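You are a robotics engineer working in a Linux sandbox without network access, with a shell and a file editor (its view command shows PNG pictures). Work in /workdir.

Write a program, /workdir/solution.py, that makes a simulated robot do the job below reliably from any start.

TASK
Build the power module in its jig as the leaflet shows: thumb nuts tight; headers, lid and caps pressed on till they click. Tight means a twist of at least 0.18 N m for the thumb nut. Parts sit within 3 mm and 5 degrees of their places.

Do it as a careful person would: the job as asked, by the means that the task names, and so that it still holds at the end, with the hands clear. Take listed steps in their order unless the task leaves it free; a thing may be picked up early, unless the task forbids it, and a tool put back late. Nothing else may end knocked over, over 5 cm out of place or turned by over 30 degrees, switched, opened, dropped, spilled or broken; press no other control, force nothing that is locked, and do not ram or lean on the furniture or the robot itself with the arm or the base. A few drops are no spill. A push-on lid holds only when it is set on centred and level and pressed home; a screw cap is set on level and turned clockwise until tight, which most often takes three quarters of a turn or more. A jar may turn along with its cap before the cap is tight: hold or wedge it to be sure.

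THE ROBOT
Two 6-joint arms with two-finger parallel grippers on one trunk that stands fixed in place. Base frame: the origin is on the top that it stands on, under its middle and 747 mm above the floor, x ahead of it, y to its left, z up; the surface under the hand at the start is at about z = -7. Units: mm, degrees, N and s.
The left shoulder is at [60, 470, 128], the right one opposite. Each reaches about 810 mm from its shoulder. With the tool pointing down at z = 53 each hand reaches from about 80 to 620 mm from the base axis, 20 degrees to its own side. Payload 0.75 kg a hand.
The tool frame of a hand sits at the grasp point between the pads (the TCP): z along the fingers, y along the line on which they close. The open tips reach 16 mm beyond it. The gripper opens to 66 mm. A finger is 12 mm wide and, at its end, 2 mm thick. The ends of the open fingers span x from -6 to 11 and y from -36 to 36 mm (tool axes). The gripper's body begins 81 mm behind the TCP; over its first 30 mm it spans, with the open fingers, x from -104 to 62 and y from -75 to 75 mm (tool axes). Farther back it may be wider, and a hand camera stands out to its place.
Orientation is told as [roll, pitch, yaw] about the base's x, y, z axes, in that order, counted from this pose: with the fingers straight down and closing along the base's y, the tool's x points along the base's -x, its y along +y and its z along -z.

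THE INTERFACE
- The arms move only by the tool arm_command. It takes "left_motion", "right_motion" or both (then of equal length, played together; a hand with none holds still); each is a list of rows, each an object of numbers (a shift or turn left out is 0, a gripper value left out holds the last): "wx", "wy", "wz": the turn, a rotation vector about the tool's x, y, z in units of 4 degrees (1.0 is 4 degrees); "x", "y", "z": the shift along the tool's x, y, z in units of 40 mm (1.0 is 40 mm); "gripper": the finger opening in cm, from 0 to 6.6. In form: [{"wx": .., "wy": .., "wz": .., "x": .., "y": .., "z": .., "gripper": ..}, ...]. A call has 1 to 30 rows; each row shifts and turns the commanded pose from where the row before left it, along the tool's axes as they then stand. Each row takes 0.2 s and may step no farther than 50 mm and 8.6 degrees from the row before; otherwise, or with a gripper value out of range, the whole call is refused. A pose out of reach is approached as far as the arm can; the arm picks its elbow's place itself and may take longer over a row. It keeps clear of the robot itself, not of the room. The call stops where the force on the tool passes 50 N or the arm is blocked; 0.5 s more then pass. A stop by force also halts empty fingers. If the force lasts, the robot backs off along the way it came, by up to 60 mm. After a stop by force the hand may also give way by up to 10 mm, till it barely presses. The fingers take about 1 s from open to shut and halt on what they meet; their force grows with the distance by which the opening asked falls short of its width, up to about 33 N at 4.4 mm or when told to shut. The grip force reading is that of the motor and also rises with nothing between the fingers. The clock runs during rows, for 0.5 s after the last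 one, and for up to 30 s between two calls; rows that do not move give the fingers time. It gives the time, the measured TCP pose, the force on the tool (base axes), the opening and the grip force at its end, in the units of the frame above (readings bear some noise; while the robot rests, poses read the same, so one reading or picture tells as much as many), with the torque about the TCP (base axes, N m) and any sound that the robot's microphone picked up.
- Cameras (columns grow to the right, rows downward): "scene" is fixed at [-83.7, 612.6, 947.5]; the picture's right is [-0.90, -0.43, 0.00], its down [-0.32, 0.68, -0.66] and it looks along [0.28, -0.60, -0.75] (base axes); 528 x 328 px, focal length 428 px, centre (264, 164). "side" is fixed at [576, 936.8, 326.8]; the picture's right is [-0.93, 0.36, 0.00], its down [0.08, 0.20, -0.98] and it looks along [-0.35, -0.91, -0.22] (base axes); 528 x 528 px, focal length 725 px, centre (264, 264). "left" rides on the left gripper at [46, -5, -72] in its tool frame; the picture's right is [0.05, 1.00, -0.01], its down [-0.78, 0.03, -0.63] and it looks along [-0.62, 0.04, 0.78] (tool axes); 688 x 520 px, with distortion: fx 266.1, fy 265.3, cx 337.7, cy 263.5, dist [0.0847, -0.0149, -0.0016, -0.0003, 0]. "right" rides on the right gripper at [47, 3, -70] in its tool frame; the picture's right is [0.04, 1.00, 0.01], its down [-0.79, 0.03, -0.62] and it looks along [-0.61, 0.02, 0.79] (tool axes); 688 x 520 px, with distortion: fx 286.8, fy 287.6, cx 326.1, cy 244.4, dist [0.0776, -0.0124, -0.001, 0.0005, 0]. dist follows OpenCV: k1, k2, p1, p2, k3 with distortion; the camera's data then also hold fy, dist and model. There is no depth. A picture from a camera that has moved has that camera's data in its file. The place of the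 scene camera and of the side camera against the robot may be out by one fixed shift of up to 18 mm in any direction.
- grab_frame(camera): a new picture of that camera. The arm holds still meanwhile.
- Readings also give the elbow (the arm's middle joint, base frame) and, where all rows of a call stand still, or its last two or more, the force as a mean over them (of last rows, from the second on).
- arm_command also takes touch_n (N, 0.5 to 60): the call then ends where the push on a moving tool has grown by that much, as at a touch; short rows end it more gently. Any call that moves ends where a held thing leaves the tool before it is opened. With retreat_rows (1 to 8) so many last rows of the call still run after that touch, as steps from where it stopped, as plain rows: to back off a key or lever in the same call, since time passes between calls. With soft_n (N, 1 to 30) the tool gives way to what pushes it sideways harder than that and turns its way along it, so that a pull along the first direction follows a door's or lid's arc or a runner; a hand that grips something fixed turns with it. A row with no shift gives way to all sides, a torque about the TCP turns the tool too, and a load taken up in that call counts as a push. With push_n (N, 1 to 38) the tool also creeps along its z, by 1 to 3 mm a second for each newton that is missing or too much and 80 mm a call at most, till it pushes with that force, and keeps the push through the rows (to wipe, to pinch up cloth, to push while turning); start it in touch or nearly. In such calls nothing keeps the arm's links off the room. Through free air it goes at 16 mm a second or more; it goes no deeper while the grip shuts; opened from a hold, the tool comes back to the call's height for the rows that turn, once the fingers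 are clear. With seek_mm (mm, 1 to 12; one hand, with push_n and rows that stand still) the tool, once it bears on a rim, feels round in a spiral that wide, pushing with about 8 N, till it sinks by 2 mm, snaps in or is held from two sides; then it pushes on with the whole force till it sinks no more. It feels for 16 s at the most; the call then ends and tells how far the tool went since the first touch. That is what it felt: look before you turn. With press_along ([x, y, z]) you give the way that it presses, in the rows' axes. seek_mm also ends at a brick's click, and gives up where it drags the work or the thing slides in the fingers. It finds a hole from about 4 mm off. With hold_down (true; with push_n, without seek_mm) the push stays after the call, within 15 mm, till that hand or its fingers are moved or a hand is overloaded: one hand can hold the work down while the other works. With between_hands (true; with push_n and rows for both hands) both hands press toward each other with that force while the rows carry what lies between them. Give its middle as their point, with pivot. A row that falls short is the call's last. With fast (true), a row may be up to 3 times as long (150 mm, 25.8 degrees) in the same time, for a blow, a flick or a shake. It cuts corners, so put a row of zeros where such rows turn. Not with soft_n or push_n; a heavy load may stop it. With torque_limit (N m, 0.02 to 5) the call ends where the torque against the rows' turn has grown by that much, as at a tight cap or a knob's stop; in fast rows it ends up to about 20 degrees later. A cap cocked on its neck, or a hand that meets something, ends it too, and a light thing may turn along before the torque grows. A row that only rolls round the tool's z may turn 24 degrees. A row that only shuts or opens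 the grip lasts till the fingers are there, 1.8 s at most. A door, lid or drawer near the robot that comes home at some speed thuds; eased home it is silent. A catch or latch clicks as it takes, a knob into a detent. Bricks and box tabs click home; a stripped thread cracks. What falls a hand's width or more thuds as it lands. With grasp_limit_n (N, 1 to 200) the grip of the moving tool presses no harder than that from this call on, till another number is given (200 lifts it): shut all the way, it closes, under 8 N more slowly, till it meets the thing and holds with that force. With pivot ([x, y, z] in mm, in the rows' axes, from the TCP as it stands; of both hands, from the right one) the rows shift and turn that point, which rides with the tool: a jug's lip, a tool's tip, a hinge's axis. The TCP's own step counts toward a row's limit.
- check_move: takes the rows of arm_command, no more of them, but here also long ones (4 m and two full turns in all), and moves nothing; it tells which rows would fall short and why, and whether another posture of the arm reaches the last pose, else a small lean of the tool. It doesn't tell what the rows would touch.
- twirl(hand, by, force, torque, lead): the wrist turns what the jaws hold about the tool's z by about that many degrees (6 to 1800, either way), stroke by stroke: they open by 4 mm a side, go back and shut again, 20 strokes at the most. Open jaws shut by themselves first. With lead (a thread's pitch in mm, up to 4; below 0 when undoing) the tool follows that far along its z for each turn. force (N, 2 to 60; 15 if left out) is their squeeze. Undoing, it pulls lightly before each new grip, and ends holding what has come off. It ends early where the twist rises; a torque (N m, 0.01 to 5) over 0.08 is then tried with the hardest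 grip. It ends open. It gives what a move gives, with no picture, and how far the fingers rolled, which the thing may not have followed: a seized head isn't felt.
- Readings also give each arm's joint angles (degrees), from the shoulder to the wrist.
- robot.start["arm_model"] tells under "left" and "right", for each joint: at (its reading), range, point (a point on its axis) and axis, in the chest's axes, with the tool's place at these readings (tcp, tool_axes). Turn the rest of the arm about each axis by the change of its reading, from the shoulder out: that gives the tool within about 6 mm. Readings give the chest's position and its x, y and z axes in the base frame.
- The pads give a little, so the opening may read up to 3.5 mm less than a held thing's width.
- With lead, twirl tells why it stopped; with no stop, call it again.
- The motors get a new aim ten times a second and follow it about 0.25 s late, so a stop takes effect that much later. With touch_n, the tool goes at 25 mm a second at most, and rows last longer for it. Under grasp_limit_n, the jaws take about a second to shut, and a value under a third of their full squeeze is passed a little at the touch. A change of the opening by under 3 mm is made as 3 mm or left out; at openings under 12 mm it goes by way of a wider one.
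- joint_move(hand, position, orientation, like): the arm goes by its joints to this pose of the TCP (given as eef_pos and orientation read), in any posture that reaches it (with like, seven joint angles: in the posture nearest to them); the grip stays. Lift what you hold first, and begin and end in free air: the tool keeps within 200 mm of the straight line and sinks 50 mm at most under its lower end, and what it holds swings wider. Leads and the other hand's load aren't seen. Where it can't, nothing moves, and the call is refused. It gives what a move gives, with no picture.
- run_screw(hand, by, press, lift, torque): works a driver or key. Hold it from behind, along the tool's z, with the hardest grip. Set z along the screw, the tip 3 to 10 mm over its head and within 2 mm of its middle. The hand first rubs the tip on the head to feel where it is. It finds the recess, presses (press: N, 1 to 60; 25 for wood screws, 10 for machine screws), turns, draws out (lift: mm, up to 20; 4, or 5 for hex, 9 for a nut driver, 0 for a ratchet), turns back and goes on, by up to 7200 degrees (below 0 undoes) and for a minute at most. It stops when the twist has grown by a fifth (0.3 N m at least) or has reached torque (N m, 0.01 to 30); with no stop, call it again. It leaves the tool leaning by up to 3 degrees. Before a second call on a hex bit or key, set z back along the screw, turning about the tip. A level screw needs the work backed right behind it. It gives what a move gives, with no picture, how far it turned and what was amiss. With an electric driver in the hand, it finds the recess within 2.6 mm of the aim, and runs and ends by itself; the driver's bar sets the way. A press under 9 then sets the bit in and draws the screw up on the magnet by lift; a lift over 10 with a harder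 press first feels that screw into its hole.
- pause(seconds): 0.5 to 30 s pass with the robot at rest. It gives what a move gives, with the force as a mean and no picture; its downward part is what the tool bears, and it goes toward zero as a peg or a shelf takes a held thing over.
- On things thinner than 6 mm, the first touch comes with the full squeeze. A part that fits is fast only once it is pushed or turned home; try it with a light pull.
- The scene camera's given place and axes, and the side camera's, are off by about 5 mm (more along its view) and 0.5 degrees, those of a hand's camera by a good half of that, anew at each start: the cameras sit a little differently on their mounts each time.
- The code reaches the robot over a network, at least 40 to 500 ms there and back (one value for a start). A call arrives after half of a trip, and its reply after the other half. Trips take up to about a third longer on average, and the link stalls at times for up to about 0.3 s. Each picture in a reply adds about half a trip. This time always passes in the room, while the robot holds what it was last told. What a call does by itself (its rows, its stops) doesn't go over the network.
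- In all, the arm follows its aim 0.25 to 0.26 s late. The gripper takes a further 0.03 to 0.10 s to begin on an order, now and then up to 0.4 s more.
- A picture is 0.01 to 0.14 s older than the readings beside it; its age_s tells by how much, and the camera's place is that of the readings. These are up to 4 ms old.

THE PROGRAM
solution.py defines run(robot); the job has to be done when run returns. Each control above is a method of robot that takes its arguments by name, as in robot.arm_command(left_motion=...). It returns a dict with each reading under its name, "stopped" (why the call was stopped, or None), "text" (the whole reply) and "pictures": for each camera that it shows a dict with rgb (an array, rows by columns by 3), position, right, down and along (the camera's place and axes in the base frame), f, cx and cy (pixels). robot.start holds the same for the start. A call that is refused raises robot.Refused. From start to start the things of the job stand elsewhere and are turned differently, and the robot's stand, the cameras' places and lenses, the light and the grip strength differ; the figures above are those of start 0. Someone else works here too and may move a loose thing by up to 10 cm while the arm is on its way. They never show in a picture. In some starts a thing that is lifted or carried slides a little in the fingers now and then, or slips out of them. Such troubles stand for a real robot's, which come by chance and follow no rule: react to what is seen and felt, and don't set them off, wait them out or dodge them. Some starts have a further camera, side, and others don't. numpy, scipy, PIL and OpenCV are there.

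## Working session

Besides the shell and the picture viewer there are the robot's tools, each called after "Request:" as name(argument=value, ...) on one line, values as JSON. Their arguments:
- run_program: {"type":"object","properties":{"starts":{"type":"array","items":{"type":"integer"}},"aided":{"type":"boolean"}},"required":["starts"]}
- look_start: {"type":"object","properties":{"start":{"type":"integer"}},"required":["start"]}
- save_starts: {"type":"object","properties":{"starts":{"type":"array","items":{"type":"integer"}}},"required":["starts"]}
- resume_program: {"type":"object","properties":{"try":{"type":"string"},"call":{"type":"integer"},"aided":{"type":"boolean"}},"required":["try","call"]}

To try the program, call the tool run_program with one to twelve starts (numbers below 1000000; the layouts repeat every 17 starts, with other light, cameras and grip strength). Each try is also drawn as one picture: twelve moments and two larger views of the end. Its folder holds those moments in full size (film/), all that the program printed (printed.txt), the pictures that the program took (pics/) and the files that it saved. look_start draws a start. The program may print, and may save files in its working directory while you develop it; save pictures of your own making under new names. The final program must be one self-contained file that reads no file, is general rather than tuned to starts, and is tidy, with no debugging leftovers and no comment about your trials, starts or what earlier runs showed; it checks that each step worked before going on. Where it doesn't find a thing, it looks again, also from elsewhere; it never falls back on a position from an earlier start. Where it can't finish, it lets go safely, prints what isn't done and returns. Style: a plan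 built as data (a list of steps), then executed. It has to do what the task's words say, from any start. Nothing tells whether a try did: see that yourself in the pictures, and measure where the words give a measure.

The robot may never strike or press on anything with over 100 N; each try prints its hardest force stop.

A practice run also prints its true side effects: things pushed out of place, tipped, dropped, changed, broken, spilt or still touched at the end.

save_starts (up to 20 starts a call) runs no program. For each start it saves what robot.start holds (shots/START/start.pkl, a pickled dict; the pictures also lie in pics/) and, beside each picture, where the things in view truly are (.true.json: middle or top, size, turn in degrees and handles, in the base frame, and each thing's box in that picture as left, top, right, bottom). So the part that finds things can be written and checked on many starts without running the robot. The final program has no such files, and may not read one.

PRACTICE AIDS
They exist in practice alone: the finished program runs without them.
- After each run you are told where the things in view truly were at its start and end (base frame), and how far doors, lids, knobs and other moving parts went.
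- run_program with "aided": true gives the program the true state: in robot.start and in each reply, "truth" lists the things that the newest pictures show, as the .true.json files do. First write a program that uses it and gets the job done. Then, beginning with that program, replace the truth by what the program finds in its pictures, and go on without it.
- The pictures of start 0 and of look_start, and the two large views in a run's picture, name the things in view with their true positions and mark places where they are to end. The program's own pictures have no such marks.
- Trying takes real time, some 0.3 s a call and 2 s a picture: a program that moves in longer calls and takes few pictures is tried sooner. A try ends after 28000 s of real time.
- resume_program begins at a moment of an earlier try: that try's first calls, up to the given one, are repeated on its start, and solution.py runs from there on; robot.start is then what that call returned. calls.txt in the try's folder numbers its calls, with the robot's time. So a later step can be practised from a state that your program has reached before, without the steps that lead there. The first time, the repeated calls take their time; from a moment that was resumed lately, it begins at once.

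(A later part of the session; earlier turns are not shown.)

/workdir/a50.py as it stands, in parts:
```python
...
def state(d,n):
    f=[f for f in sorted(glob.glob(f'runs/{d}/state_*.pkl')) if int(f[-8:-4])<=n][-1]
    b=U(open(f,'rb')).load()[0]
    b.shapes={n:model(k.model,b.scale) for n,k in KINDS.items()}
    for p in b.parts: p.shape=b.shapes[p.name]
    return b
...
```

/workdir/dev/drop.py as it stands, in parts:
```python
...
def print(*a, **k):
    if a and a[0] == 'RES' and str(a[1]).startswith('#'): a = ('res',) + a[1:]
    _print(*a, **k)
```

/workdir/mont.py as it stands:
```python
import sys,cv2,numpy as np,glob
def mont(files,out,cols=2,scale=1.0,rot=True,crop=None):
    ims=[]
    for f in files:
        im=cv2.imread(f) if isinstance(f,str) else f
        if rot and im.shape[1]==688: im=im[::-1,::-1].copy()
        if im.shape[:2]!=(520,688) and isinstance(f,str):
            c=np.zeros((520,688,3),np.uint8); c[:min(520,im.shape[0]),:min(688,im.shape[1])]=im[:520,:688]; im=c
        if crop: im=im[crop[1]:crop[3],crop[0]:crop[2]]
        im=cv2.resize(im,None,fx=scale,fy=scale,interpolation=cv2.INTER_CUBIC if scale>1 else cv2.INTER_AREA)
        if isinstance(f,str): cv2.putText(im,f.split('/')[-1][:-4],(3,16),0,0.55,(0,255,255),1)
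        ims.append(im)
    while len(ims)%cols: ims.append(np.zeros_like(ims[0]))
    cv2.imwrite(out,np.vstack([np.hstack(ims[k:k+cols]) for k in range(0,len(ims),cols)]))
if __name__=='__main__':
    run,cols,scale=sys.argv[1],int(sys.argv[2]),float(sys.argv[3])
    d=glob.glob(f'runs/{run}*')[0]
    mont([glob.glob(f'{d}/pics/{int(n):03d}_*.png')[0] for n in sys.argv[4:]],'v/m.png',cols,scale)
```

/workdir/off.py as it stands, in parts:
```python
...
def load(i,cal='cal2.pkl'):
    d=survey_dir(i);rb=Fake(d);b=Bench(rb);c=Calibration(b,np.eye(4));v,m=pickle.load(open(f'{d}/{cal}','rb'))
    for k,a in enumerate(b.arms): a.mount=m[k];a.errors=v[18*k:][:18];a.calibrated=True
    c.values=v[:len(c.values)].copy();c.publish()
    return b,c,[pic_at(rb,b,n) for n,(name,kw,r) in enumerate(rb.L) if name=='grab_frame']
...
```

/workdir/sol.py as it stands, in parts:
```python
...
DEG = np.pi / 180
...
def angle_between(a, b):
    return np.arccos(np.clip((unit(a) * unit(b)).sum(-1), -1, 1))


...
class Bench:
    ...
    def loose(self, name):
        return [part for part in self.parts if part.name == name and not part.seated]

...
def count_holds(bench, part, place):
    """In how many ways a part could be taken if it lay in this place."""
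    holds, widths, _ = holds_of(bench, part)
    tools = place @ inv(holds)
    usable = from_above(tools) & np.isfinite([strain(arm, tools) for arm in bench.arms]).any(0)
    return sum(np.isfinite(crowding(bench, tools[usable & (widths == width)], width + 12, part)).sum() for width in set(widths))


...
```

```bash
cd /workdir && for s in 1 2 3 4 5 6 8 9 10 12 13 14; do echo "--- $s: $(grep -c DROP runs/030_start$s/out.txt) drops"; done; for s in 1 5 8 10; do echo "=== $s"; grep -E "DROP|^res|RES gave|fallen" runs/030_start$s/out.txt | tail -22 | cut -c1-170; done
```

```text
--- 1: 3 drops
--- 2: 7 drops
--- 3: 11 drops
--- 4: 5 drops
--- 5: 3 drops
--- 6: 7 drops
--- 8: 1 drops
--- 9: 11 drops
--- 10: 3 drops
--- 12: 8 drops
--- 13: 6 drops
--- 14: 2 drops
=== 1
res #591 set in the substrate let go
  fallen #597 substrate 0.19 [ 270.76  162.17   -8.42    8.36  132.04 -114.06]
  fallen #602 substrate 0.26 [ 268.4   161.92  -12.08    6.8  -126.73  121.27]
res #616 set in the substrate the substrate is not where it was
  fallen #622 substrate 0.21 [276.67 163.3  -22.52  69.78  86.67 -74.3 ]
  fallen #627 substrate 0.25 [ 268.42  161.66  -11.95    1.95 -129.    124.08]
  fallen #632 substrate 0.69 [-19.13  21.61  11.38  81.93 -82.05  60.26]
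res #636 set in the substrate the substrate is not where it was
  fallen #642 substrate 0.63 [  0.74  21.1   10.61  73.25 -71.96  66.38]
  fallen #647 substrate 0.62 [ -26.09   20.63   11.68    1.22 -127.2   126.24]
res #665 set in the substrate there was no way to take the substrate where it lay
res #682 set in the substrate the left arm stopped: stopped (left hand): the force on the tool passed its limit at 50 N 
res #704 set in the substrate there was no way to take the substrate where it lay
res #725 set in the substrate there was no way to take the substrate where it lay
res #745 set in the substrate there was no way to take the substrate where it lay
res #751 set in the substrate the substrate is not where it was
  fallen #757 substrate 0.51 [  -0.47   -0.46   18.02    0.54    0.45 -180.  ]
  fallen #762 substrate 0.57 [-23.34  18.46   3.88  70.05 -70.18  69.17]
res #783 set in the substrate there was no way to take the substrate where it lay
res #805 set in the substrate there was no way to take the substrate where it lay
res #811 set in the substrate the substrate is not where it was
RES gave up at 8 "set in the substrate" went wrong time and again
=== 5
  DROP #307 nut [ 376.99 -351.69   48.84] [352.97  19.78  50.91]
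res #307 set in the nut let go
  fallen #313 nut 0.24 [258.88  48.66 -39.43 -54.78 -48.88 -80.13]
  DROP #355 nut [331.1  -97.43  88.09] [95.39 39.89 90.17]
res #355 set in the nut let go
  fallen #362 nut 0.21 [ 14.05  14.12   2.1   -2.22 -67.04  -1.11]
  DROP #421 nut [ 333.56 -248.41   62.04] [242.05   3.98  64.12]
res #421 set in the nut let go
  fallen #427 nut 0.12 [147.65  43.68 -35.79 -30.5  -37.76 -70.51]
  fallen #432 nut 0.13 [145.55  33.09  12.08 -61.64 -60.25 -75.99]
RES gave up at 4 no nut was found
=== 8
  DROP #111 plate [295.63  64.24  65.1 ] [ 1.65  4.47 66.5 ]
res #111 set in the plate let go
  fallen #117 plate 0.27 [  1.15  34.68 -16.57 -37.54   0.    -0.  ]
res #152 set in the plate there was no way to take the plate where it lay
res #157 set in the plate the plate is not where it was
res #189 set in the plate there was no way to take the plate where it lay
res #194 set in the plate the plate is not where it was
res #226 set in the plate there was no way to take the plate where it lay
res #231 set in the plate the plate is not where it was
  fallen #237 plate 0.5 [  12.8    72.94  -32.8    -0.75   29.94 -177.07]
res #268 set in the plate there was no way to take the plate where it lay
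res #273 set in the plate the plate is not where it was
res #306 set in the plate there was no way to take the plate where it lay
res #311 set in the plate the plate is not where it was
res #343 set in the plate there was no way to take the plate where it lay
RES gave up at 0 "set in the plate" went wrong time and again
=== 10
  fallen #612 substrate 0.72 [-29.51  14.11   4.45  62.86 -61.34  72.37]
res #626 set in the substrate the left arm stopped: stopped (left hand): the force on the tool passed its limit at 50 N 
res #648 set in the substrate there was no way to take the substrate where it lay
res #654 set in the substrate the substrate is not where it was
  fallen #662 substrate 0.61 [-17.74 -10.63   4.91 -56.13  55.41  76.47]
  fallen #667 substrate 0.55 [-33.38   0.67  18.63   1.69  -2.39   0.29]
res #687 set in the substrate there was no way to take the substrate where it lay
res #693 set in the substrate the substrate is not where it was
  fallen #699 substrate 0.49 [-46.86  20.34  27.88  84.17  80.47 -59.68]
  fallen #704 substrate 0.63 [-17.87 -14.39   4.68 -64.82  64.28  72.16]
res #708 set in the substrate the substrate is not where it was
  fallen #714 substrate 0.47 [ -17.09   16.82   10.57    3.22 -119.32  132.38]
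  fallen #719 substrate 0.6 [  9.07  16.4   29.14  60.62  91.27 -74.4 ]
res #723 set in the substrate the substrate is not where it was
  fallen #729 substrate 0.43 [ 33.32 -17.39  15.34 -68.33 -86.21 -75.93]
  fallen #734 substrate 0.66 [-17.28  14.78   4.51  61.87  61.49 -73.31]
res #754 set in the substrate there was no way to take the substrate where it lay
res #760 set in the substrate the substrate is not where it was
  fallen #766 substrate 0.45 [-22.21  18.01  21.25 119.12  -8.57   6.5 ]
  fallen #771 substrate 0.52 [-14.29 -17.05  23.96 -81.77  74.54  57.6 ]
res #775 set in the substrate the substrate is not where it was
RES gave up at 7 "set in the substrate" went wrong time and again
```

```bash
cd /workdir && for s in 4 12 14 13; do echo "=== $s"; grep -E "DROP|^res|RES gave|fallen" runs/030_start$s/out.txt | tail -12 | cut -c1-170; done; cat lg.sh; cat sn.py
```

```text
=== 4
res #1015 set in the yellow header the yellow header is not where it was
  fallen #1021 yellow header 0.75 [  3.35  14.13  -6.39  -0.26   1.05 179.36]
res #1041 set in the yellow header there was no way to take the yellow header where it lay
res #1047 set in the yellow header the yellow header is not where it was
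  fallen #1053 yellow header 0.68 [ 2.9  26.18 -3.75 45.59  5.97  3.24]
res #1071 set in the yellow header the left arm stopped: stopped (left hand): the force on the tool passed its limit at 50 N 
res #1095 set in the yellow header there was no way to take the yellow header where it lay
res #1117 set in the yellow header there was no way to take the yellow header where it lay
res #1123 set in the yellow header the yellow header is not where it was
  fallen #1129 yellow header 0.55 [-13.77  34.77  11.67  67.45  69.59  67.88]
  fallen #1134 yellow header 0.42 [-6.39 44.24  4.74 90.29 -2.12  2.21]
RES gave up at 13 no yellow header was found
=== 12
  DROP #934 green header [286.82 -21.52  50.95] [  1.72 -19.31  57.78]
res #934 set in the green header let go
  DROP #1058 yellow header [ 299.43 -298.72   32.66] [277.26 -52.18  39.48]
res #1058 set in the yellow header let go
  fallen #1064 yellow header 0.3 [247.38 -46.95  -8.14  -7.76 -83.81   7.14]
res #1068 set in the yellow header the yellow header is not where it was
  fallen #1074 yellow header 0.21 [197.58  51.16 -31.6   -0.23   0.79  95.82]
  DROP #1163 lid [311.52 -20.34  87.19] [ 4.59  5.25 94.01]
res #1163 set in the lid let go
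  fallen #1169 lid 0.31 [ -6.14 -28.81  -7.83  36.46   3.59  -0.85]
  fallen #1174 lid 0.47 [ -2.74 -26.48 -13.82  32.29   3.28  -0.98]
RES gave up at 15 no lid was found
=== 14
  fallen #148 housing 0.42 [-70.18  56.57  -4.77  -5.64  -8.53 -35.27]
  DROP #763 blue header [283.45 127.9   72.97] [-37.3  -21.38  74.08]
res #763 set in the blue header let go
  fallen #769 blue header 0.61 [ 16.    17.09   5.27  69.92 -74.57 -64.63]
  fallen #774 blue header 0.34 [ -0.93   1.47 -15.86   4.52  -6.03 179.75]
res #778 set in the blue header the blue header is not where it was
  fallen #784 blue header 0.59 [ 16.74  17.98   3.99  71.79 -68.79 -70.89]
  fallen #789 blue header 0.33 [ 0.1  -1.09  7.13 -6.05  2.51  0.45]
res #793 set in the blue header the blue header is not where it was
  fallen #799 blue header 0.49 [ 16.65  19.11   1.11  77.82 -78.21 -63.37]
  fallen #804 blue header 0.54 [ 15.1   18.37   6.54  66.77 -69.61 -68.49]
RES gave up at 9 no blue header was found
=== 13
res #1007 set in the lid the left arm stopped: stopped in row 7 (left hand): the held thing left the tool; the comm
  fallen #1013 lid 0.22 [-291.64  140.24  -29.55   -0.13   -1.46  134.54]
  fallen #1018 lid 0.25 [-300.48  147.67  -19.29   20.08   -1.92  133.56]
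  DROP #1092 cap [ 108.06 -111.67   52.85] [ 200.17 -125.23   58.82]
res #1092 set in the cap let go
  fallen #1099 cap 0.15 [ 232.7  -182.1   -57.82    9.44  -32.1    58.22]
  DROP #1244 cap [257.14  51.19  89.7 ] [30.2  15.69 95.67]
res #1244 set in the cap let go
  fallen #1251 cap 0.22 [-34.08 -39.35   1.1  -55.03 -45.5  -89.76]
res #1272 set in the cap the fingers missed the cap
res #1280 set in the cap the cap is not where it was
  fallen #1286 cap 0.0 [  0.     0.     0.     0.     0.   -42.15]
#!/bin/bash
# lg.sh RUN [pattern to drop]
grep -v -E "^    down|align|STATE|stops so far: [0-9]+, the hardest at [0-9]+ N$|${2:-zzzz}" /workdir/runs/$1/out.txt | sed -E 's/ +/ /g; s/\[ /[/g; s/; the commanded pose is now the measured one//; s/arm_command: //' | cut -c1-170
import sys,glob,cv2
from mont import mont
fs=[]
for a in sys.argv[1:]:
    d,*r=a.split(':');F=sorted(glob.glob(f'runs/{d}/snaps/*.jpg'),key=lambda f:int(f.split('/')[-1].split('_')[1]))
    if len(r)==2: F=[f for f in F if int(r[0])<=int(f.split('/')[-1][:4])<=int(r[1])]
    if len(r)==1: F=[f for f in F if r[0] in f.split('/')[-1]]
    fs+=F
mont([cv2.imread(f) for f in fs[:30]],'v/m.png',min(6,len(fs)),1,False);print(len(fs))
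```

```bash
cd /workdir && ./lg.sh 030_start1 '^    at|press' | awk '/DROP #591/{f=1} f' | head -50
```

```text
 DROP #591 substrate [397.46 -302.81 68.04] [296.12 150.48 75.97]
set in the substrate: let go
res #591 set in the substrate let go
 fallen #597 substrate 0.19 [270.76 162.17 -8.42 8.36 132.04 -114.06]
 fallen #602 substrate 0.26 [268.4 161.92 -12.08 6.8 -126.73 121.27]
 spot warm [238.62 -47.26 2.07] substrate 0.38
 spot warm [238.61 -9.78 2.07] substrate 0.46
 spot warm [236.41 30.13 2.07] substrate 0.41
 inspect substrate #616 0.14 2 [0.02 4.56 2.37 7.95 1.08 -5.62]
set in the substrate: the substrate is not where it was
res #616 set in the substrate the substrate is not where it was
 fallen #622 substrate 0.21 [276.67 163.3 -22.52 69.78 86.67 -74.3 ]
 fallen #627 substrate 0.25 [268.42 161.66 -11.95 1.95 -129. 124.08]
 spot warm [240.94 -13.29 2.07] substrate 0.39
 spot warm [250.9 -122.45 2.07] substrate 0.39
 fallen #632 substrate 0.69 [-19.13 21.61 11.38 81.93 -82.05 60.26]
 inspect substrate #636 0.32 2 [-4.57 -2.47 -3.03 0.09 -3.64 -0.03]
 spot warm [209.57 61.15 2.07] substrate 0.37
set in the substrate: the substrate is not where it was
res #636 set in the substrate the substrate is not where it was
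 spot warm [240.41 -13.79 2.07] substrate 0.36
 spot warm [237.48 25.76 2.07] substrate 0.4
 spot warm [213.49 -87.6 2.07] substrate 0.38
 fallen #642 substrate 0.63 [0.74 21.1 10.61 73.25 -71.96 66.38]
 fallen #647 substrate 0.62 [-26.09 20.63 11.68 1.22 -127.2 126.24]
 inspect substrate #651 0.78 2 [-6.88 -1.23 4. -0.04 7.38 0.83]
 drag #658 [30. 0. 0.] [0.72 -1.46 -0.91] [-5.1, -7.1, 13.9]
 drag #659 [30. 0. 0.] [0.74 -1.36 -0.91] [-8.2, -10.3, 15.6]
 drag #660 [30. 0. 0.] [0.73 -1.31 -0.82] [-12.3, -12.7, 18.0]
 drag #661 [30. 0. 0.] [0.67 -1.19 -0.81] [-15.3, -17.8, 18.8]
 drag #662 [30. 0. 0.] [0.81 -1.11 -0.81] [-18.2, -19.9, 19.5]
 drag #663 [30. 0. 0.] [1.57 -0.17 -0.41] [-20.6, -22.2, 20.4]
set in the substrate: there was no way to take the substrate where it lay
res #665 set in the substrate there was no way to take the substrate where it lay
 inspect substrate #671 0.92 2 [-2.6 -0.01 0.85 -0.01 2.77 0.08]
 drag #679 [0. 30. 0.] [1.41 1.06 -4.33] [7.0, -19.5, 10.1]
 drag #680 [0. 30. 0.] [1.51 0.94 -4.24] [10.8, -31.5, 8.5]
 drag #681 [0. 30. 0.] [1.6 0.84 -4.14] [13.7, -42.5, 5.2]
 #682 joint_move: stops so far: 1, the hardest at 50 N | stopped (left hand): the force on the tool passed its limit at 50 N (the readings are from after the stop)
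set in the substrate: the left arm stopped: stopped (left hand): the force on the tool passed its limit at 50 N (the readings are from after the stop)
res #682 set in the substrate the left arm stopped: stopped (left hand): the force on the tool passed its limit at 50 N 
 inspect substrate #690 0.72 2 [0.1 0.22 -1.18 -0.08 -4.12 0.06]
 drag #697 [30. 0. 0.] [-0.09 -0.97 0.72] [-6.8, -9.3, 16.2]
 drag #698 [30. 0. 0.] [-0.09 -0.88 0.71] [-9.5, -10.9, 17.8]
 drag #699 [30. 0. 0.] [0.01 -0.87 0.72] [-13.1, -13.5, 18.5]
 drag #700 [30. 0. 0.] [0.02 -0.79 0.71] [-15.6, -17.7, 20.4]
 drag #701 [30. 0. 0.] [0.11 -0.71 0.71] [-19.2, -21.7, 22.5]
 drag #702 [30. 0. 0.] [0.23 -0.41 0.62] [-22.5, -23.5, 22.4]
set in the substrate: there was no way to take the substrate where it lay
res #704 set in the substrate there was no way to take the substrate where it lay
```

```bash
cd /workdir && ./lg.sh 030_start8 '^    at|press|drag' | awk '/DROP #111/{f=1} f' | head -40; ls runs/030_start8/ runs/030_start8/pics | head -80 | tr '\n' ' '; cat mont.py
```

```text
 DROP #111 plate [295.63 64.24 65.1 ] [1.65 4.47 66.5 ]
set in the plate: let go
res #111 set in the plate let go
 spot warm [358. 63.86 8.6 ] plate 0.71
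 fallen #117 plate 0.27 [1.15 34.68 -16.57 -37.54 0. -0. ]
 inspect plate #121 0.9 2 [-8.7 1.78 2.53 1.45 0.36 -0.1 ]
 inspect cap #140 0.0 2 [0. 0. 14.25 180. -0. 0. ]
 inspect nut #144 0.03 2 [4.27 -0.25 -1.53 -11.15 -8.3 0.96]
 spot warm [429.53 71.15 8.6 ] nut 0.65
 inspect lid #148 0.88 2 [-0.67 0.39 -0.01 -0.18 0.04 -0.02]
 inspect substrate #152 0.1 2 [-3.35 -3.55 -1.22 -1.73 -2.4 -2.36]
 spot warm [388.94 -35.63 8.6 ] substrate 0.79
set in the plate: there was no way to take the plate where it lay
res #152 set in the plate there was no way to take the plate where it lay
 inspect plate #157 0.06 2 [-5.9 -5.11 2.5 -1.5 -2.26 0.96]
 spot warm [363.27 93.49 8.6 ] plate 0.96
set in the plate: the plate is not where it was
res #157 set in the plate the plate is not where it was
 inspect plate #162 0.95 2 [0.03 -0.13 0.02 -0.04 -0. 0. ]
 inspect lid #181 0.86 2 [0.42 -0. -0.22 0.14 0.09 0.04]
 inspect nut #185 0.72 2 [0.19 0.37 -0.6 0.35 -0.08 0.01]
 inspect substrate #189 0.88 2 [-0.15 -1.21 -0.52 -0.17 0.02 -0.91]
set in the plate: there was no way to take the plate where it lay
res #189 set in the plate there was no way to take the plate where it lay
 inspect plate #194 0.08 2 [1.3 -2.73 -4.94 -1.25 -0.05 -0.32]
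 spot warm [367.21 64.57 8.6 ] plate 0.95
set in the plate: the plate is not where it was
res #194 set in the plate the plate is not where it was
 inspect plate #199 0.95 2 [-0.02 -0.15 0.07 -0.14 -0.04 0. ]
 inspect lid #218 0.85 2 [-0.13 0.15 0.36 -0.38 -0.23 -0.13]
 inspect nut #222 0.68 2 [-0.48 0.04 0.47 -0.26 -0.58 0.02]
 inspect substrate #226 0.91 2 [-0.19 -0.27 0.25 0.14 -0.13 -0.26]
set in the plate: there was no way to take the plate where it lay
res #226 set in the plate there was no way to take the plate where it lay
 inspect plate #231 0.08 2 [1.71 0.05 -4.7 0.04 -0.74 -0.25]
 spot warm [358.53 27.83 8.6 ] plate 0.5
 spot warm [368.11 78.15 8.6 ] plate 0.56
set in the plate: the plate is not where it was
res #231 set in the plate the plate is not where it was
 spot warm [366.08 56.39 8.6 ] plate 0.88
runs/030_start8/: calls.pkl calls.txt film film.png fits.pkl out.txt pics printed.txt snaps solution.py state_0087.pkl  runs/030_start8/pics: 000_left.json 000_left.png 000_right.json 000_right.png 000_scene.json 000_scene.png 000_side.json 000_side.png 001_left.json 001_left.png 002_right.json 002_right.png 008_left.json 008_left.png 011_left.json 011_left.png 015_left.json 015_left.png 018_left.json 018_left.png 021_left.json 021_left.png 023_left.json 023_left.png 026_left.json 026_left.png 029_left.json 029_left.png 031_left.json 031_left.png 034_left.json 034_left.png 036_left.json 036_left.png 039_left.json 039_left.png 041_left.json 041_left.png 044_left.json 044_left.png 046_left.json 046_left.png 048_left.json 048_left.png 051_left.json 051_left.png 054_left.json 054_left.png 056_left.json 056_left.png 058_left.json 058_left.png 062_right.json 062_right.png 065_right.json 065_right.png 067_right.json 067_right.png 070_right.json 070_right.png 073_right.json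 073_right.png 075_right.json 075_right.png 078_right.json 078_right.png import sys,cv2,numpy as np,glob
def mont(files,out,cols=2,scale=1.0,rot=True,crop=None):
    ims=[]
    for f in files:
        im=cv2.imread(f) if isinstance(f,str) else f
        if rot and im.shape[1]==688: im=im[::-1,::-1].copy()
        if im.shape[:2]!=(520,688) and isinstance(f,str):
            c=np.zeros((520,688,3),np.uint8); c[:min(520,im.shape[0]),:min(688,im.shape[1])]=im[:520,:688]; im=c
        if crop: im=im[crop[1]:crop[3],crop[0]:crop[2]]
        im=cv2.resize(im,None,fx=scale,fy=scale,interpolation=cv2.INTER_CUBIC if scale>1 else cv2.INTER_AREA)
        if isinstance(f,str): cv2.putText(im,f.split('/')[-1][:-4],(3,16),0,0.55,(0,255,255),1)
        ims.append(im)
    while len(ims)%cols: ims.append(np.zeros_like(ims[0]))
    cv2.imwrite(out,np.vstack([np.hstack(ims[k:k+cols]) for k in range(0,len(ims),cols)]))
if __name__=='__main__':
    run,cols,scale=sys.argv[1],int(sys.argv[2]),float(sys.argv[3])
    d=glob.glob(f'runs/{run}*')[0]
    mont([glob.glob(f'{d}/pics/{int(n):03d}_*.png')[0] for n in sys.argv[4:]],'v/m.png',cols,scale)
```

```bash
cd /workdir && ls runs/030_start1/pics | grep png | awk -F_ '$1>=591 && $1<=617' | tr '\n' ' '; ls runs/030_start5/pics | grep png | awk -F_ '$1>=421 && $1<=445' | tr '\n' ' ';  ls runs/030_start12/pics | grep png | awk -F_ '$1>=1163 && $1<=1180' | tr '\n' ' '; python3 - <<'E'
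from mont import mont
import glob
def g(r,n): return glob.glob(f'runs/030_start{r}/pics/{n:03d}_*.png')[0]
mont([g(1,597),g(1,602),g(5,432),g(8,162),g(12,1174),g(14,769)],'v/m.png',3,.85)
E
```

```text
591_right.png 594_right.png 597_right.png 599_right.png 601_right.png 603_right.png 605_right.png 614_right.png 429_right.png 432_right.png 434_right.png 442_right.png 1166_right.png 1168_right.png 1171_right.png Traceback (most recent call last):
  File "<stdin>", line 4, in <module>
  File "<stdin>", line 3, in g
IndexError: list index out of range
```

View /workdir/v/m.png

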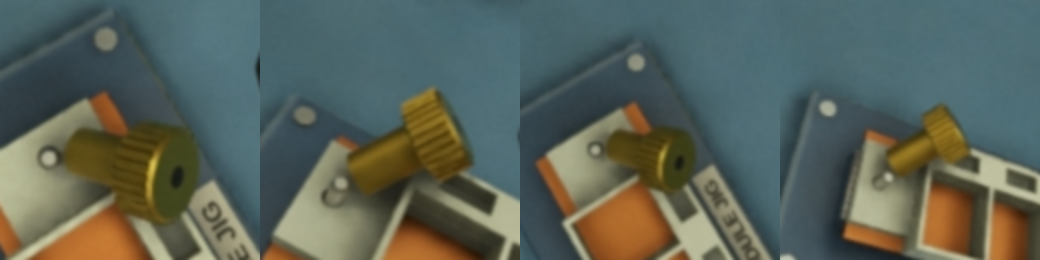

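```bash
cd /workdir && python3 - <<'E'
from mont import mont
import glob
def g(r,n):
    F=[f for f in glob.glob(f'runs/030_start{r}/pics/*.png')]
    return min(F,key=lambda f:abs(int(f.split('/')[-1].split('_')[0])-n))
mont([g(1,597),g(1,601),g(5,429),g(8,162),g(12,1171),g(14,769)],'v/m.png',3,.85)
E
```

```text
(no output)
```

View /workdir/v/m.png

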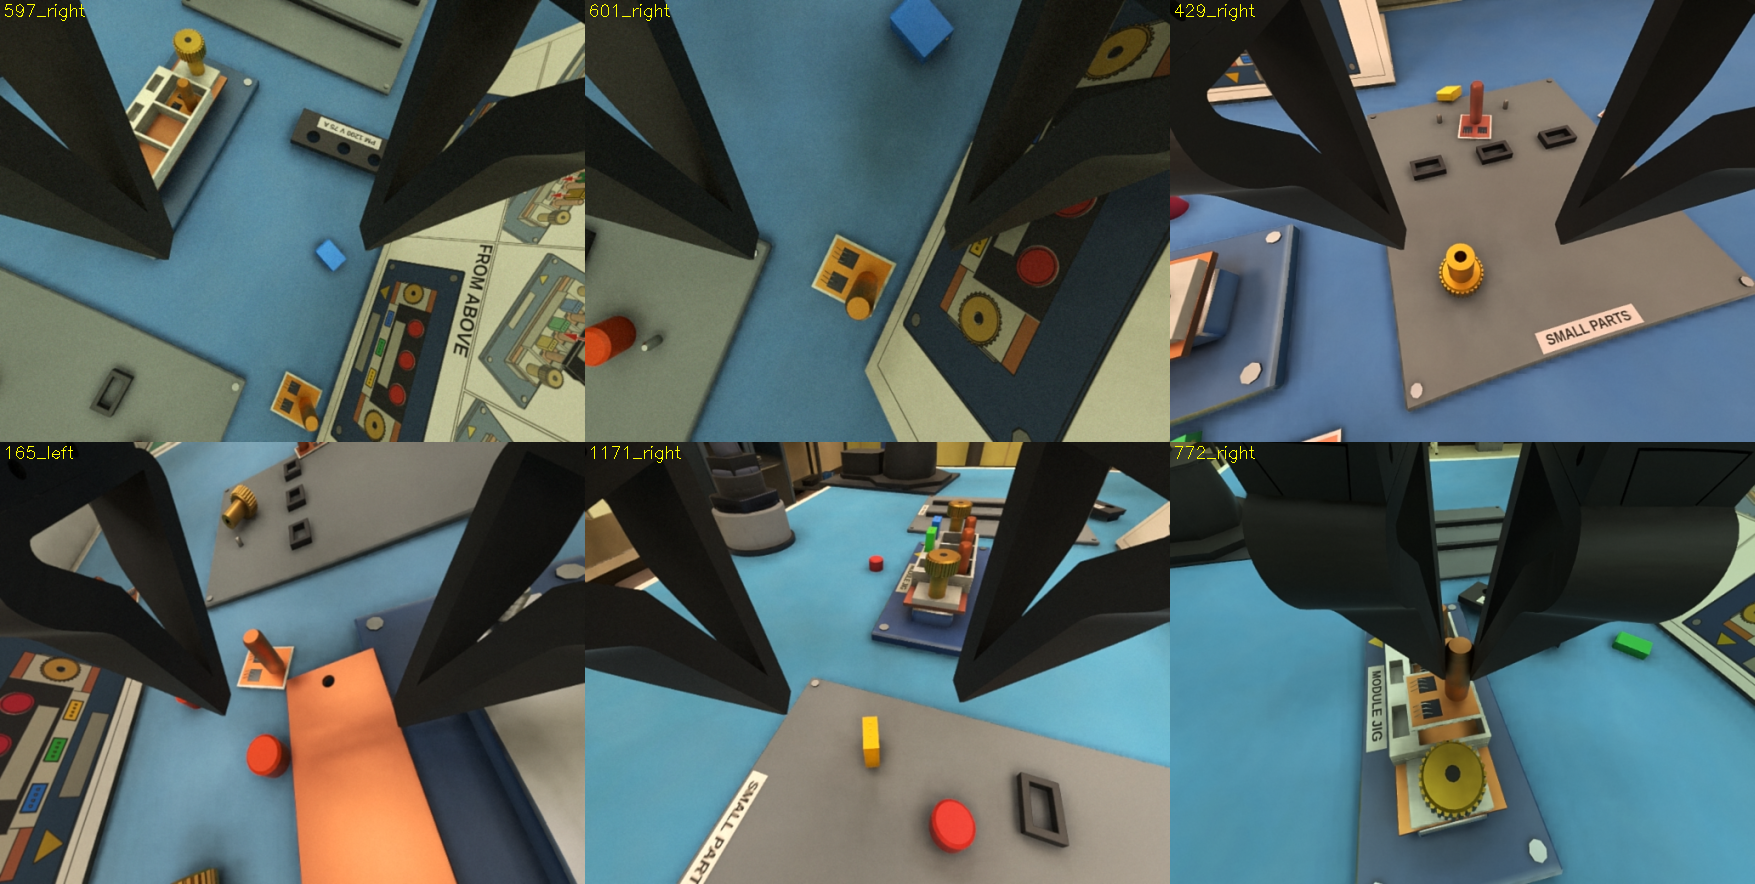

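```bash
cd /workdir && python3 sn.py 030_start1:610:692 030_start10:560:660 030_start4:1000:1100 030_start14:760:800; cat a50.py | head -40; cat off.py | head -60
```

```text
41
from off import *
import re
class U(pickle.Unpickler):
    def persistent_load(s,k): return None if k=='ROBOT' else getattr(sol,k)
def state(d,n):
    f=[f for f in sorted(glob.glob(f'runs/{d}/state_*.pkl')) if int(f[-8:-4])<=n][-1]
    b=U(open(f,'rb')).load()[0]
    b.shapes={n:model(k.model,b.scale) for n,k in KINDS.items()}
    for p in b.parts: p.shape=b.shapes[p.name]
    return b
def drops(pat):
    for d in sorted(glob.glob('runs/'+pat)):
        for m in re.finditer(r'DROP #(\d+) ([a-z ]+) \[([^\]]*)\] \[([^\]]*)\]',open(d+'/out.txt').read()):
            yield d[5:],int(m[1]),m[2],np.array(m[3].split(),float),np.array(m[4].split(),float)
if __name__=='__main__':
    ims=[]
    for d,n,name,at,loc in drops(sys.argv[1]):
        if abs(loc[0])<90 and abs(loc[1])<45 and name not in('plate','housing','lid'):
            rb=Fake('runs/'+d);b=state(d,n);k=[k for k in rb.png if k>n][1];p=pic_at(rb,b,k)
            c=p.project(apply(inv(p.camera),np.r_[at[:2],b.top+45]))
            im=cv2.resize(cv2.getRectSubPix(np.ascontiguousarray(p.rgb[...,::-1]),(200,200),tuple(map(float,c))),(260,260))[::-1,::-1].copy()
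            cv2.putText(im,f'{d[9:]} {n} {name}',(3,14),0,.5,(0,255,255));ims.append(im)
    mont(ims,'v/m.png',6,1,False)
"""offline helpers: replay of logged runs"""
import os
os.environ["OMP_NUM_THREADS"]=os.environ["OPENBLAS_NUM_THREADS"]="1"
from sol import *
import sol,pickle,glob,time,sys
from mont import mont
np.set_printoptions(precision=2,suppress=True,linewidth=220)
U6=np.array([1,1,1,DEG,DEG,DEG])
def calls(d):
    f=open(d+'/calls.pkl','rb');L=[]
    while 1:
        try: L.append(pickle.load(f))
        except Exception: return L
class Fake:
    class Refused(Exception): pass
    def __init__(s,d): s.d=d;s.L=calls(d);s.start=s.L[0][2];s.n=0;s.png=dict(zip([n for n,c in enumerate(s.L) if c[0]=='grab_frame'],sorted([f for f in glob.glob(d+'/pics/*.png') if '/000_' not in f],key=lambda f:int(f.split('/')[-1].split('_')[0]))))
    def frame(s,n):
        r=s.L[n][2];c=s.L[n][1]['camera'];return {**r,'pictures':{c:{**r['pictures'][c],'rgb':cv2.imread(s.png[n])[...,::-1]}}}
    def grab_frame(s,camera): s.n+=1;return s.frame(s.n)
def pic_at(rb,b,n):
    arm=[a for a in b.arms if a.side==rb.L[n][1]['camera']][0]
    arm.note([r for _,_,r in rb.L[:n] if 'left_eef_pos' in r][-1]);p=Picture(rb.frame(n)['pictures'][arm.side],arm);p.n=n;return p
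def survey_dir(i): return [d for d in sorted(glob.glob(f'runs/0[01]?_start{i}')) if os.path.exists(d+'/cal.pkl')][-1]
def load(i,cal='cal2.pkl'):
    d=survey_dir(i);rb=Fake(d);b=Bench(rb);c=Calibration(b,np.eye(4));v,m=pickle.load(open(f'{d}/{cal}','rb'))
    for k,a in enumerate(b.arms): a.mount=m[k];a.errors=v[18*k:][:18];a.calibrated=True
    c.values=v[:len(c.values)].copy();c.publish()
    return b,c,[pic_at(rb,b,n) for n,(name,kw,r) in enumerate(rb.L) if name=='grab_frame']
def sheet2(T,x0,x1,y0,y1,step):
    x,y=np.meshgrid(np.arange(x0,x1,step),np.arange(y1,y0,-step));return apply(T,np.dstack([x,y,0*x]))
def draw(p,items,k=2,camera=None,others=()):
    im=cv2.resize(p.rgb[...,::-1],None,fx=k,fy=k,interpolation=cv2.INTER_CUBIC);allp=[]
    for sh,T in items:
        for u in visible_edges(View(p,p.camera if camera is None else camera),sh,T,others)[1]:
            allp.append(u*k);cv2.circle(im,tuple(np.rint(((u+.5)*k-.5)*16).astype(int)),14,(255,0,255),-1,cv2.LINE_AA,4)
    return im,np.array(allp)
def crop(p,items,size=260,camera=None,others=(),text='',pad=.62):
    u=draw(p,items,1,camera,others)[1]
    if not len(u): return np.zeros((size,size,3),np.uint8)
    c=(u.min(0)+u.max(0))/2;r=np.ptp(u,axis=0).max()*pad+3;k=int(np.ceil(size/2/r))
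    im=cv2.resize(cv2.getRectSubPix(draw(p,items,k,camera,others)[0],(int(2*r*k),)*2,tuple(c*k)),(size,size),interpolation=cv2.INTER_AREA)[::-1,::-1].copy()
    cv2.putText(im,text,(3,14),0,.45,(0,255,255));return im

def load2(i):
    from tr import truth
    b,c,P=load(i)
    for a in b.arms:
        a.grey=np.nanmedian(np.vstack([p.colours_at(sheet(b.fixtures[n].place@shift([0,0,5.5]),180,220,12)).reshape(-1,3) for n in ('left tray','right tray') for p in P if p.arm is a]),0)
    b.shapes={n:model(k.model,b.scale) for n,k in KINDS.items()}
    return b,c,P
```

View /workdir/v/m.png

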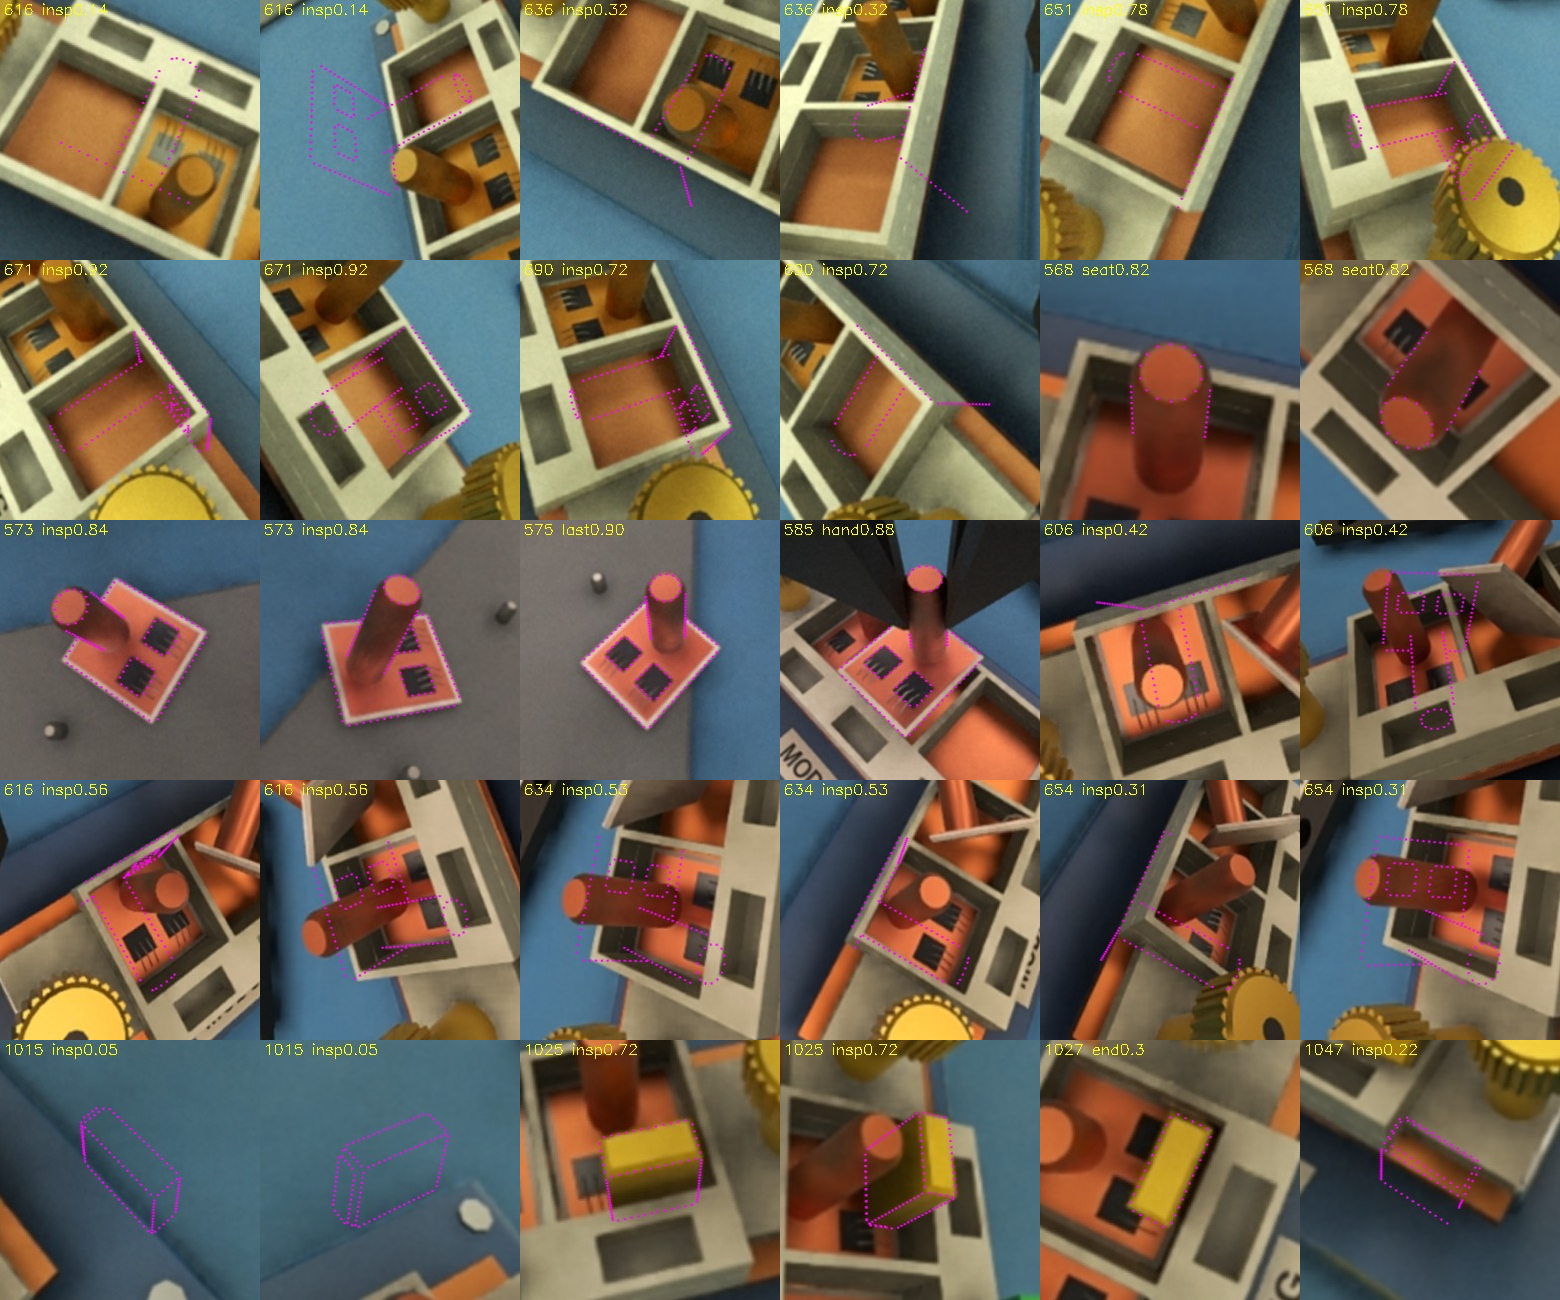

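```bash
cd /workdir && cat a51.py | head -30; cat ed.py; cat > /tmp/t8.py <<'E'
from a50 import *
def fits(d):
    f=open(f'runs/{d}/fits.pkl','rb');L=[]
    while 1:
        try: L.append(pickle.load(f))
        except Exception: return L
d='030_start8';b=state(d,100)
for a in b.arms:a.tried=[]
for tag,n,side,place,cam,step in fits(d):
    if n>112 and n<230 and tag.startswith('insp') and float(tag[4:])>.5: print(n,tag,place[:3,3],angle_between(place[:3,2],Z)/DEG)
p=b.loose('plate')[0]
for n0 in (121,162,199):
    p.place=[f[3] for f in fits(d) if f[1]==n0][0]
    keep=b.parts;print(n0,count_holds(b,p,p.place),end=' ');b.parts=[p];print(count_holds(b,p,p.place));b.parts=keep
E
PYTHONPATH=. python3 /tmp/t8.py
```

```text
from a50 import *
def fits(d):
    f=open(f'runs/{d}/fits.pkl','rb');L=[]
    while 1:
        try: L.append(pickle.load(f))
        except Exception: return L
if __name__=='__main__':
  for d,n,name in (('029_start10',588,'substrate'),('029_start8',127,'plate'),('029_start8',152,'plate'),('029_start2',159,'plate'),('029_start2',204,'plate'),('029_start1',700,'substrate')):
    b=state(d,n);place=[f for f in fits(d) if f[1]<=n and f[0].startswith('insp')][-1][3]
    part=min(b.loose(name),key=lambda p:np.linalg.norm(p.middle-place[:3,3]));part.place=place
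    holds,widths,_=holds_of(b,part);tools=place@inv(holds);u=from_above(tools);s=np.min([strain(a,tools) for a in b.arms],0);u2=u&np.isfinite(s)
    print(d,n,'up',place[2,:3],'z',part.middle[2]-b.top,len(holds),u.sum(),u2.sum(),[np.isfinite(crowding(b,tools[u2],widths[0]+k,part)).sum() for k in (12,6)])
    ok=np.isfinite(crowding(b,tools[u2],widths[0]+12,part));print('  tool z in part',np.round(np.degrees(np.arccos(-inv(holds[u2][ok])[:,2,2]))))
    step=[s for s in make_plan(['blue header']*3) if s.name==name][0];t=time.time();g=choose_grasp(b,part,seat_of(b,step));print('  ',g and (g.cost,g.final),time.time()-t)
import glob
def sub(f,*pairs):
    p=glob.glob(f'/workdir/src/{f}_*.py')[0];s=open(p).read()
    for a,b in zip(pairs[::2],pairs[1::2]):
        assert s.count(a)==1,(s.count(a),a)
        s=s.replace(a,b)
    open(p,'w').write(s)
def fn(f,name,new):
    """replace a whole function or method"""
    import re
    p=glob.glob(f'/workdir/src/{f}_*.py')[0];L=open(p).read().split('\n')
    i=[k for k,l in enumerate(L) if re.match(rf'\s*def {name}\(',l)];assert len(i)==1,name;i=i[0];ind=len(L[i])-len(L[i].lstrip())
    j=next((k for k in range(i+1,len(L)) if L[k].strip() and len(L[k])-len(L[k].lstrip())<=ind),len(L))
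    while not L[j-1].strip(): j-=1
    L[i:j]=new.strip('\n').split('\n');open(p,'w').write('\n'.join(L))Traceback (most recent call last):
  File "/tmp/t8.py", line 1, in <module>
    from a50 import *
  File "/workdir/a50.py", line 1, in <module>
    from off import *
  File "/workdir/off.py", line 4, in <module>
    from sol import *
  File "/workdir/sol.py", line 13, in <module>
    import cv2
ModuleNotFoundError: No module named 'cv2'
```

```bash
cd /workdir && echo $PYTHONPATH; cp /tmp/t8.py a55.py; python3 a55.py
```

```text
119 insp0.90 [356.44  59.59   4.18] 12.765616368370713
121 insp0.90 [356.44  59.59   4.18] 12.765616368370713
146 insp0.88 [259.21 186.41   6.29] 1.968738689025191
148 insp0.88 [259.21 186.41   6.29] 1.968738689025191
160 insp0.95 [356.93  59.3    3.77] 12.324119918199962
162 insp0.95 [356.93  59.3    3.77] 12.324119918199962
181 insp0.86 [259.27 186.82   6.06] 2.0636748743184303
179 insp0.86 [259.27 186.82   6.06] 2.0636748743184303
183 insp0.72 [424.27  91.55  10.2 ] 89.8792606826909
185 insp0.72 [424.27  91.55  10.2 ] 89.8792606826909
187 insp0.88 [390.29 -39.63  -1.87] 0.12622802313349094
189 insp0.88 [390.29 -39.63  -1.87] 0.12622802313349094
197 insp0.95 [360.23  58.84   3.17] 11.621766645017733
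199 insp0.95 [360.23  58.84   3.17] 11.621766645017733
216 insp0.85 [259.11 186.72   6.42] 1.8564294843223565
218 insp0.85 [259.11 186.72   6.42] 1.8564294843223565
222 insp0.68 [424.32  91.08  10.3 ] 90.46374201093776
220 insp0.68 [424.32  91.08  10.3 ] 90.46374201093776
224 insp0.91 [390.46 -39.91  -1.29] 0.1777432060863663
226 insp0.91 [390.46 -39.91  -1.29] 0.1777432060863663
121 0 0
162 0 0
199 0 0
```

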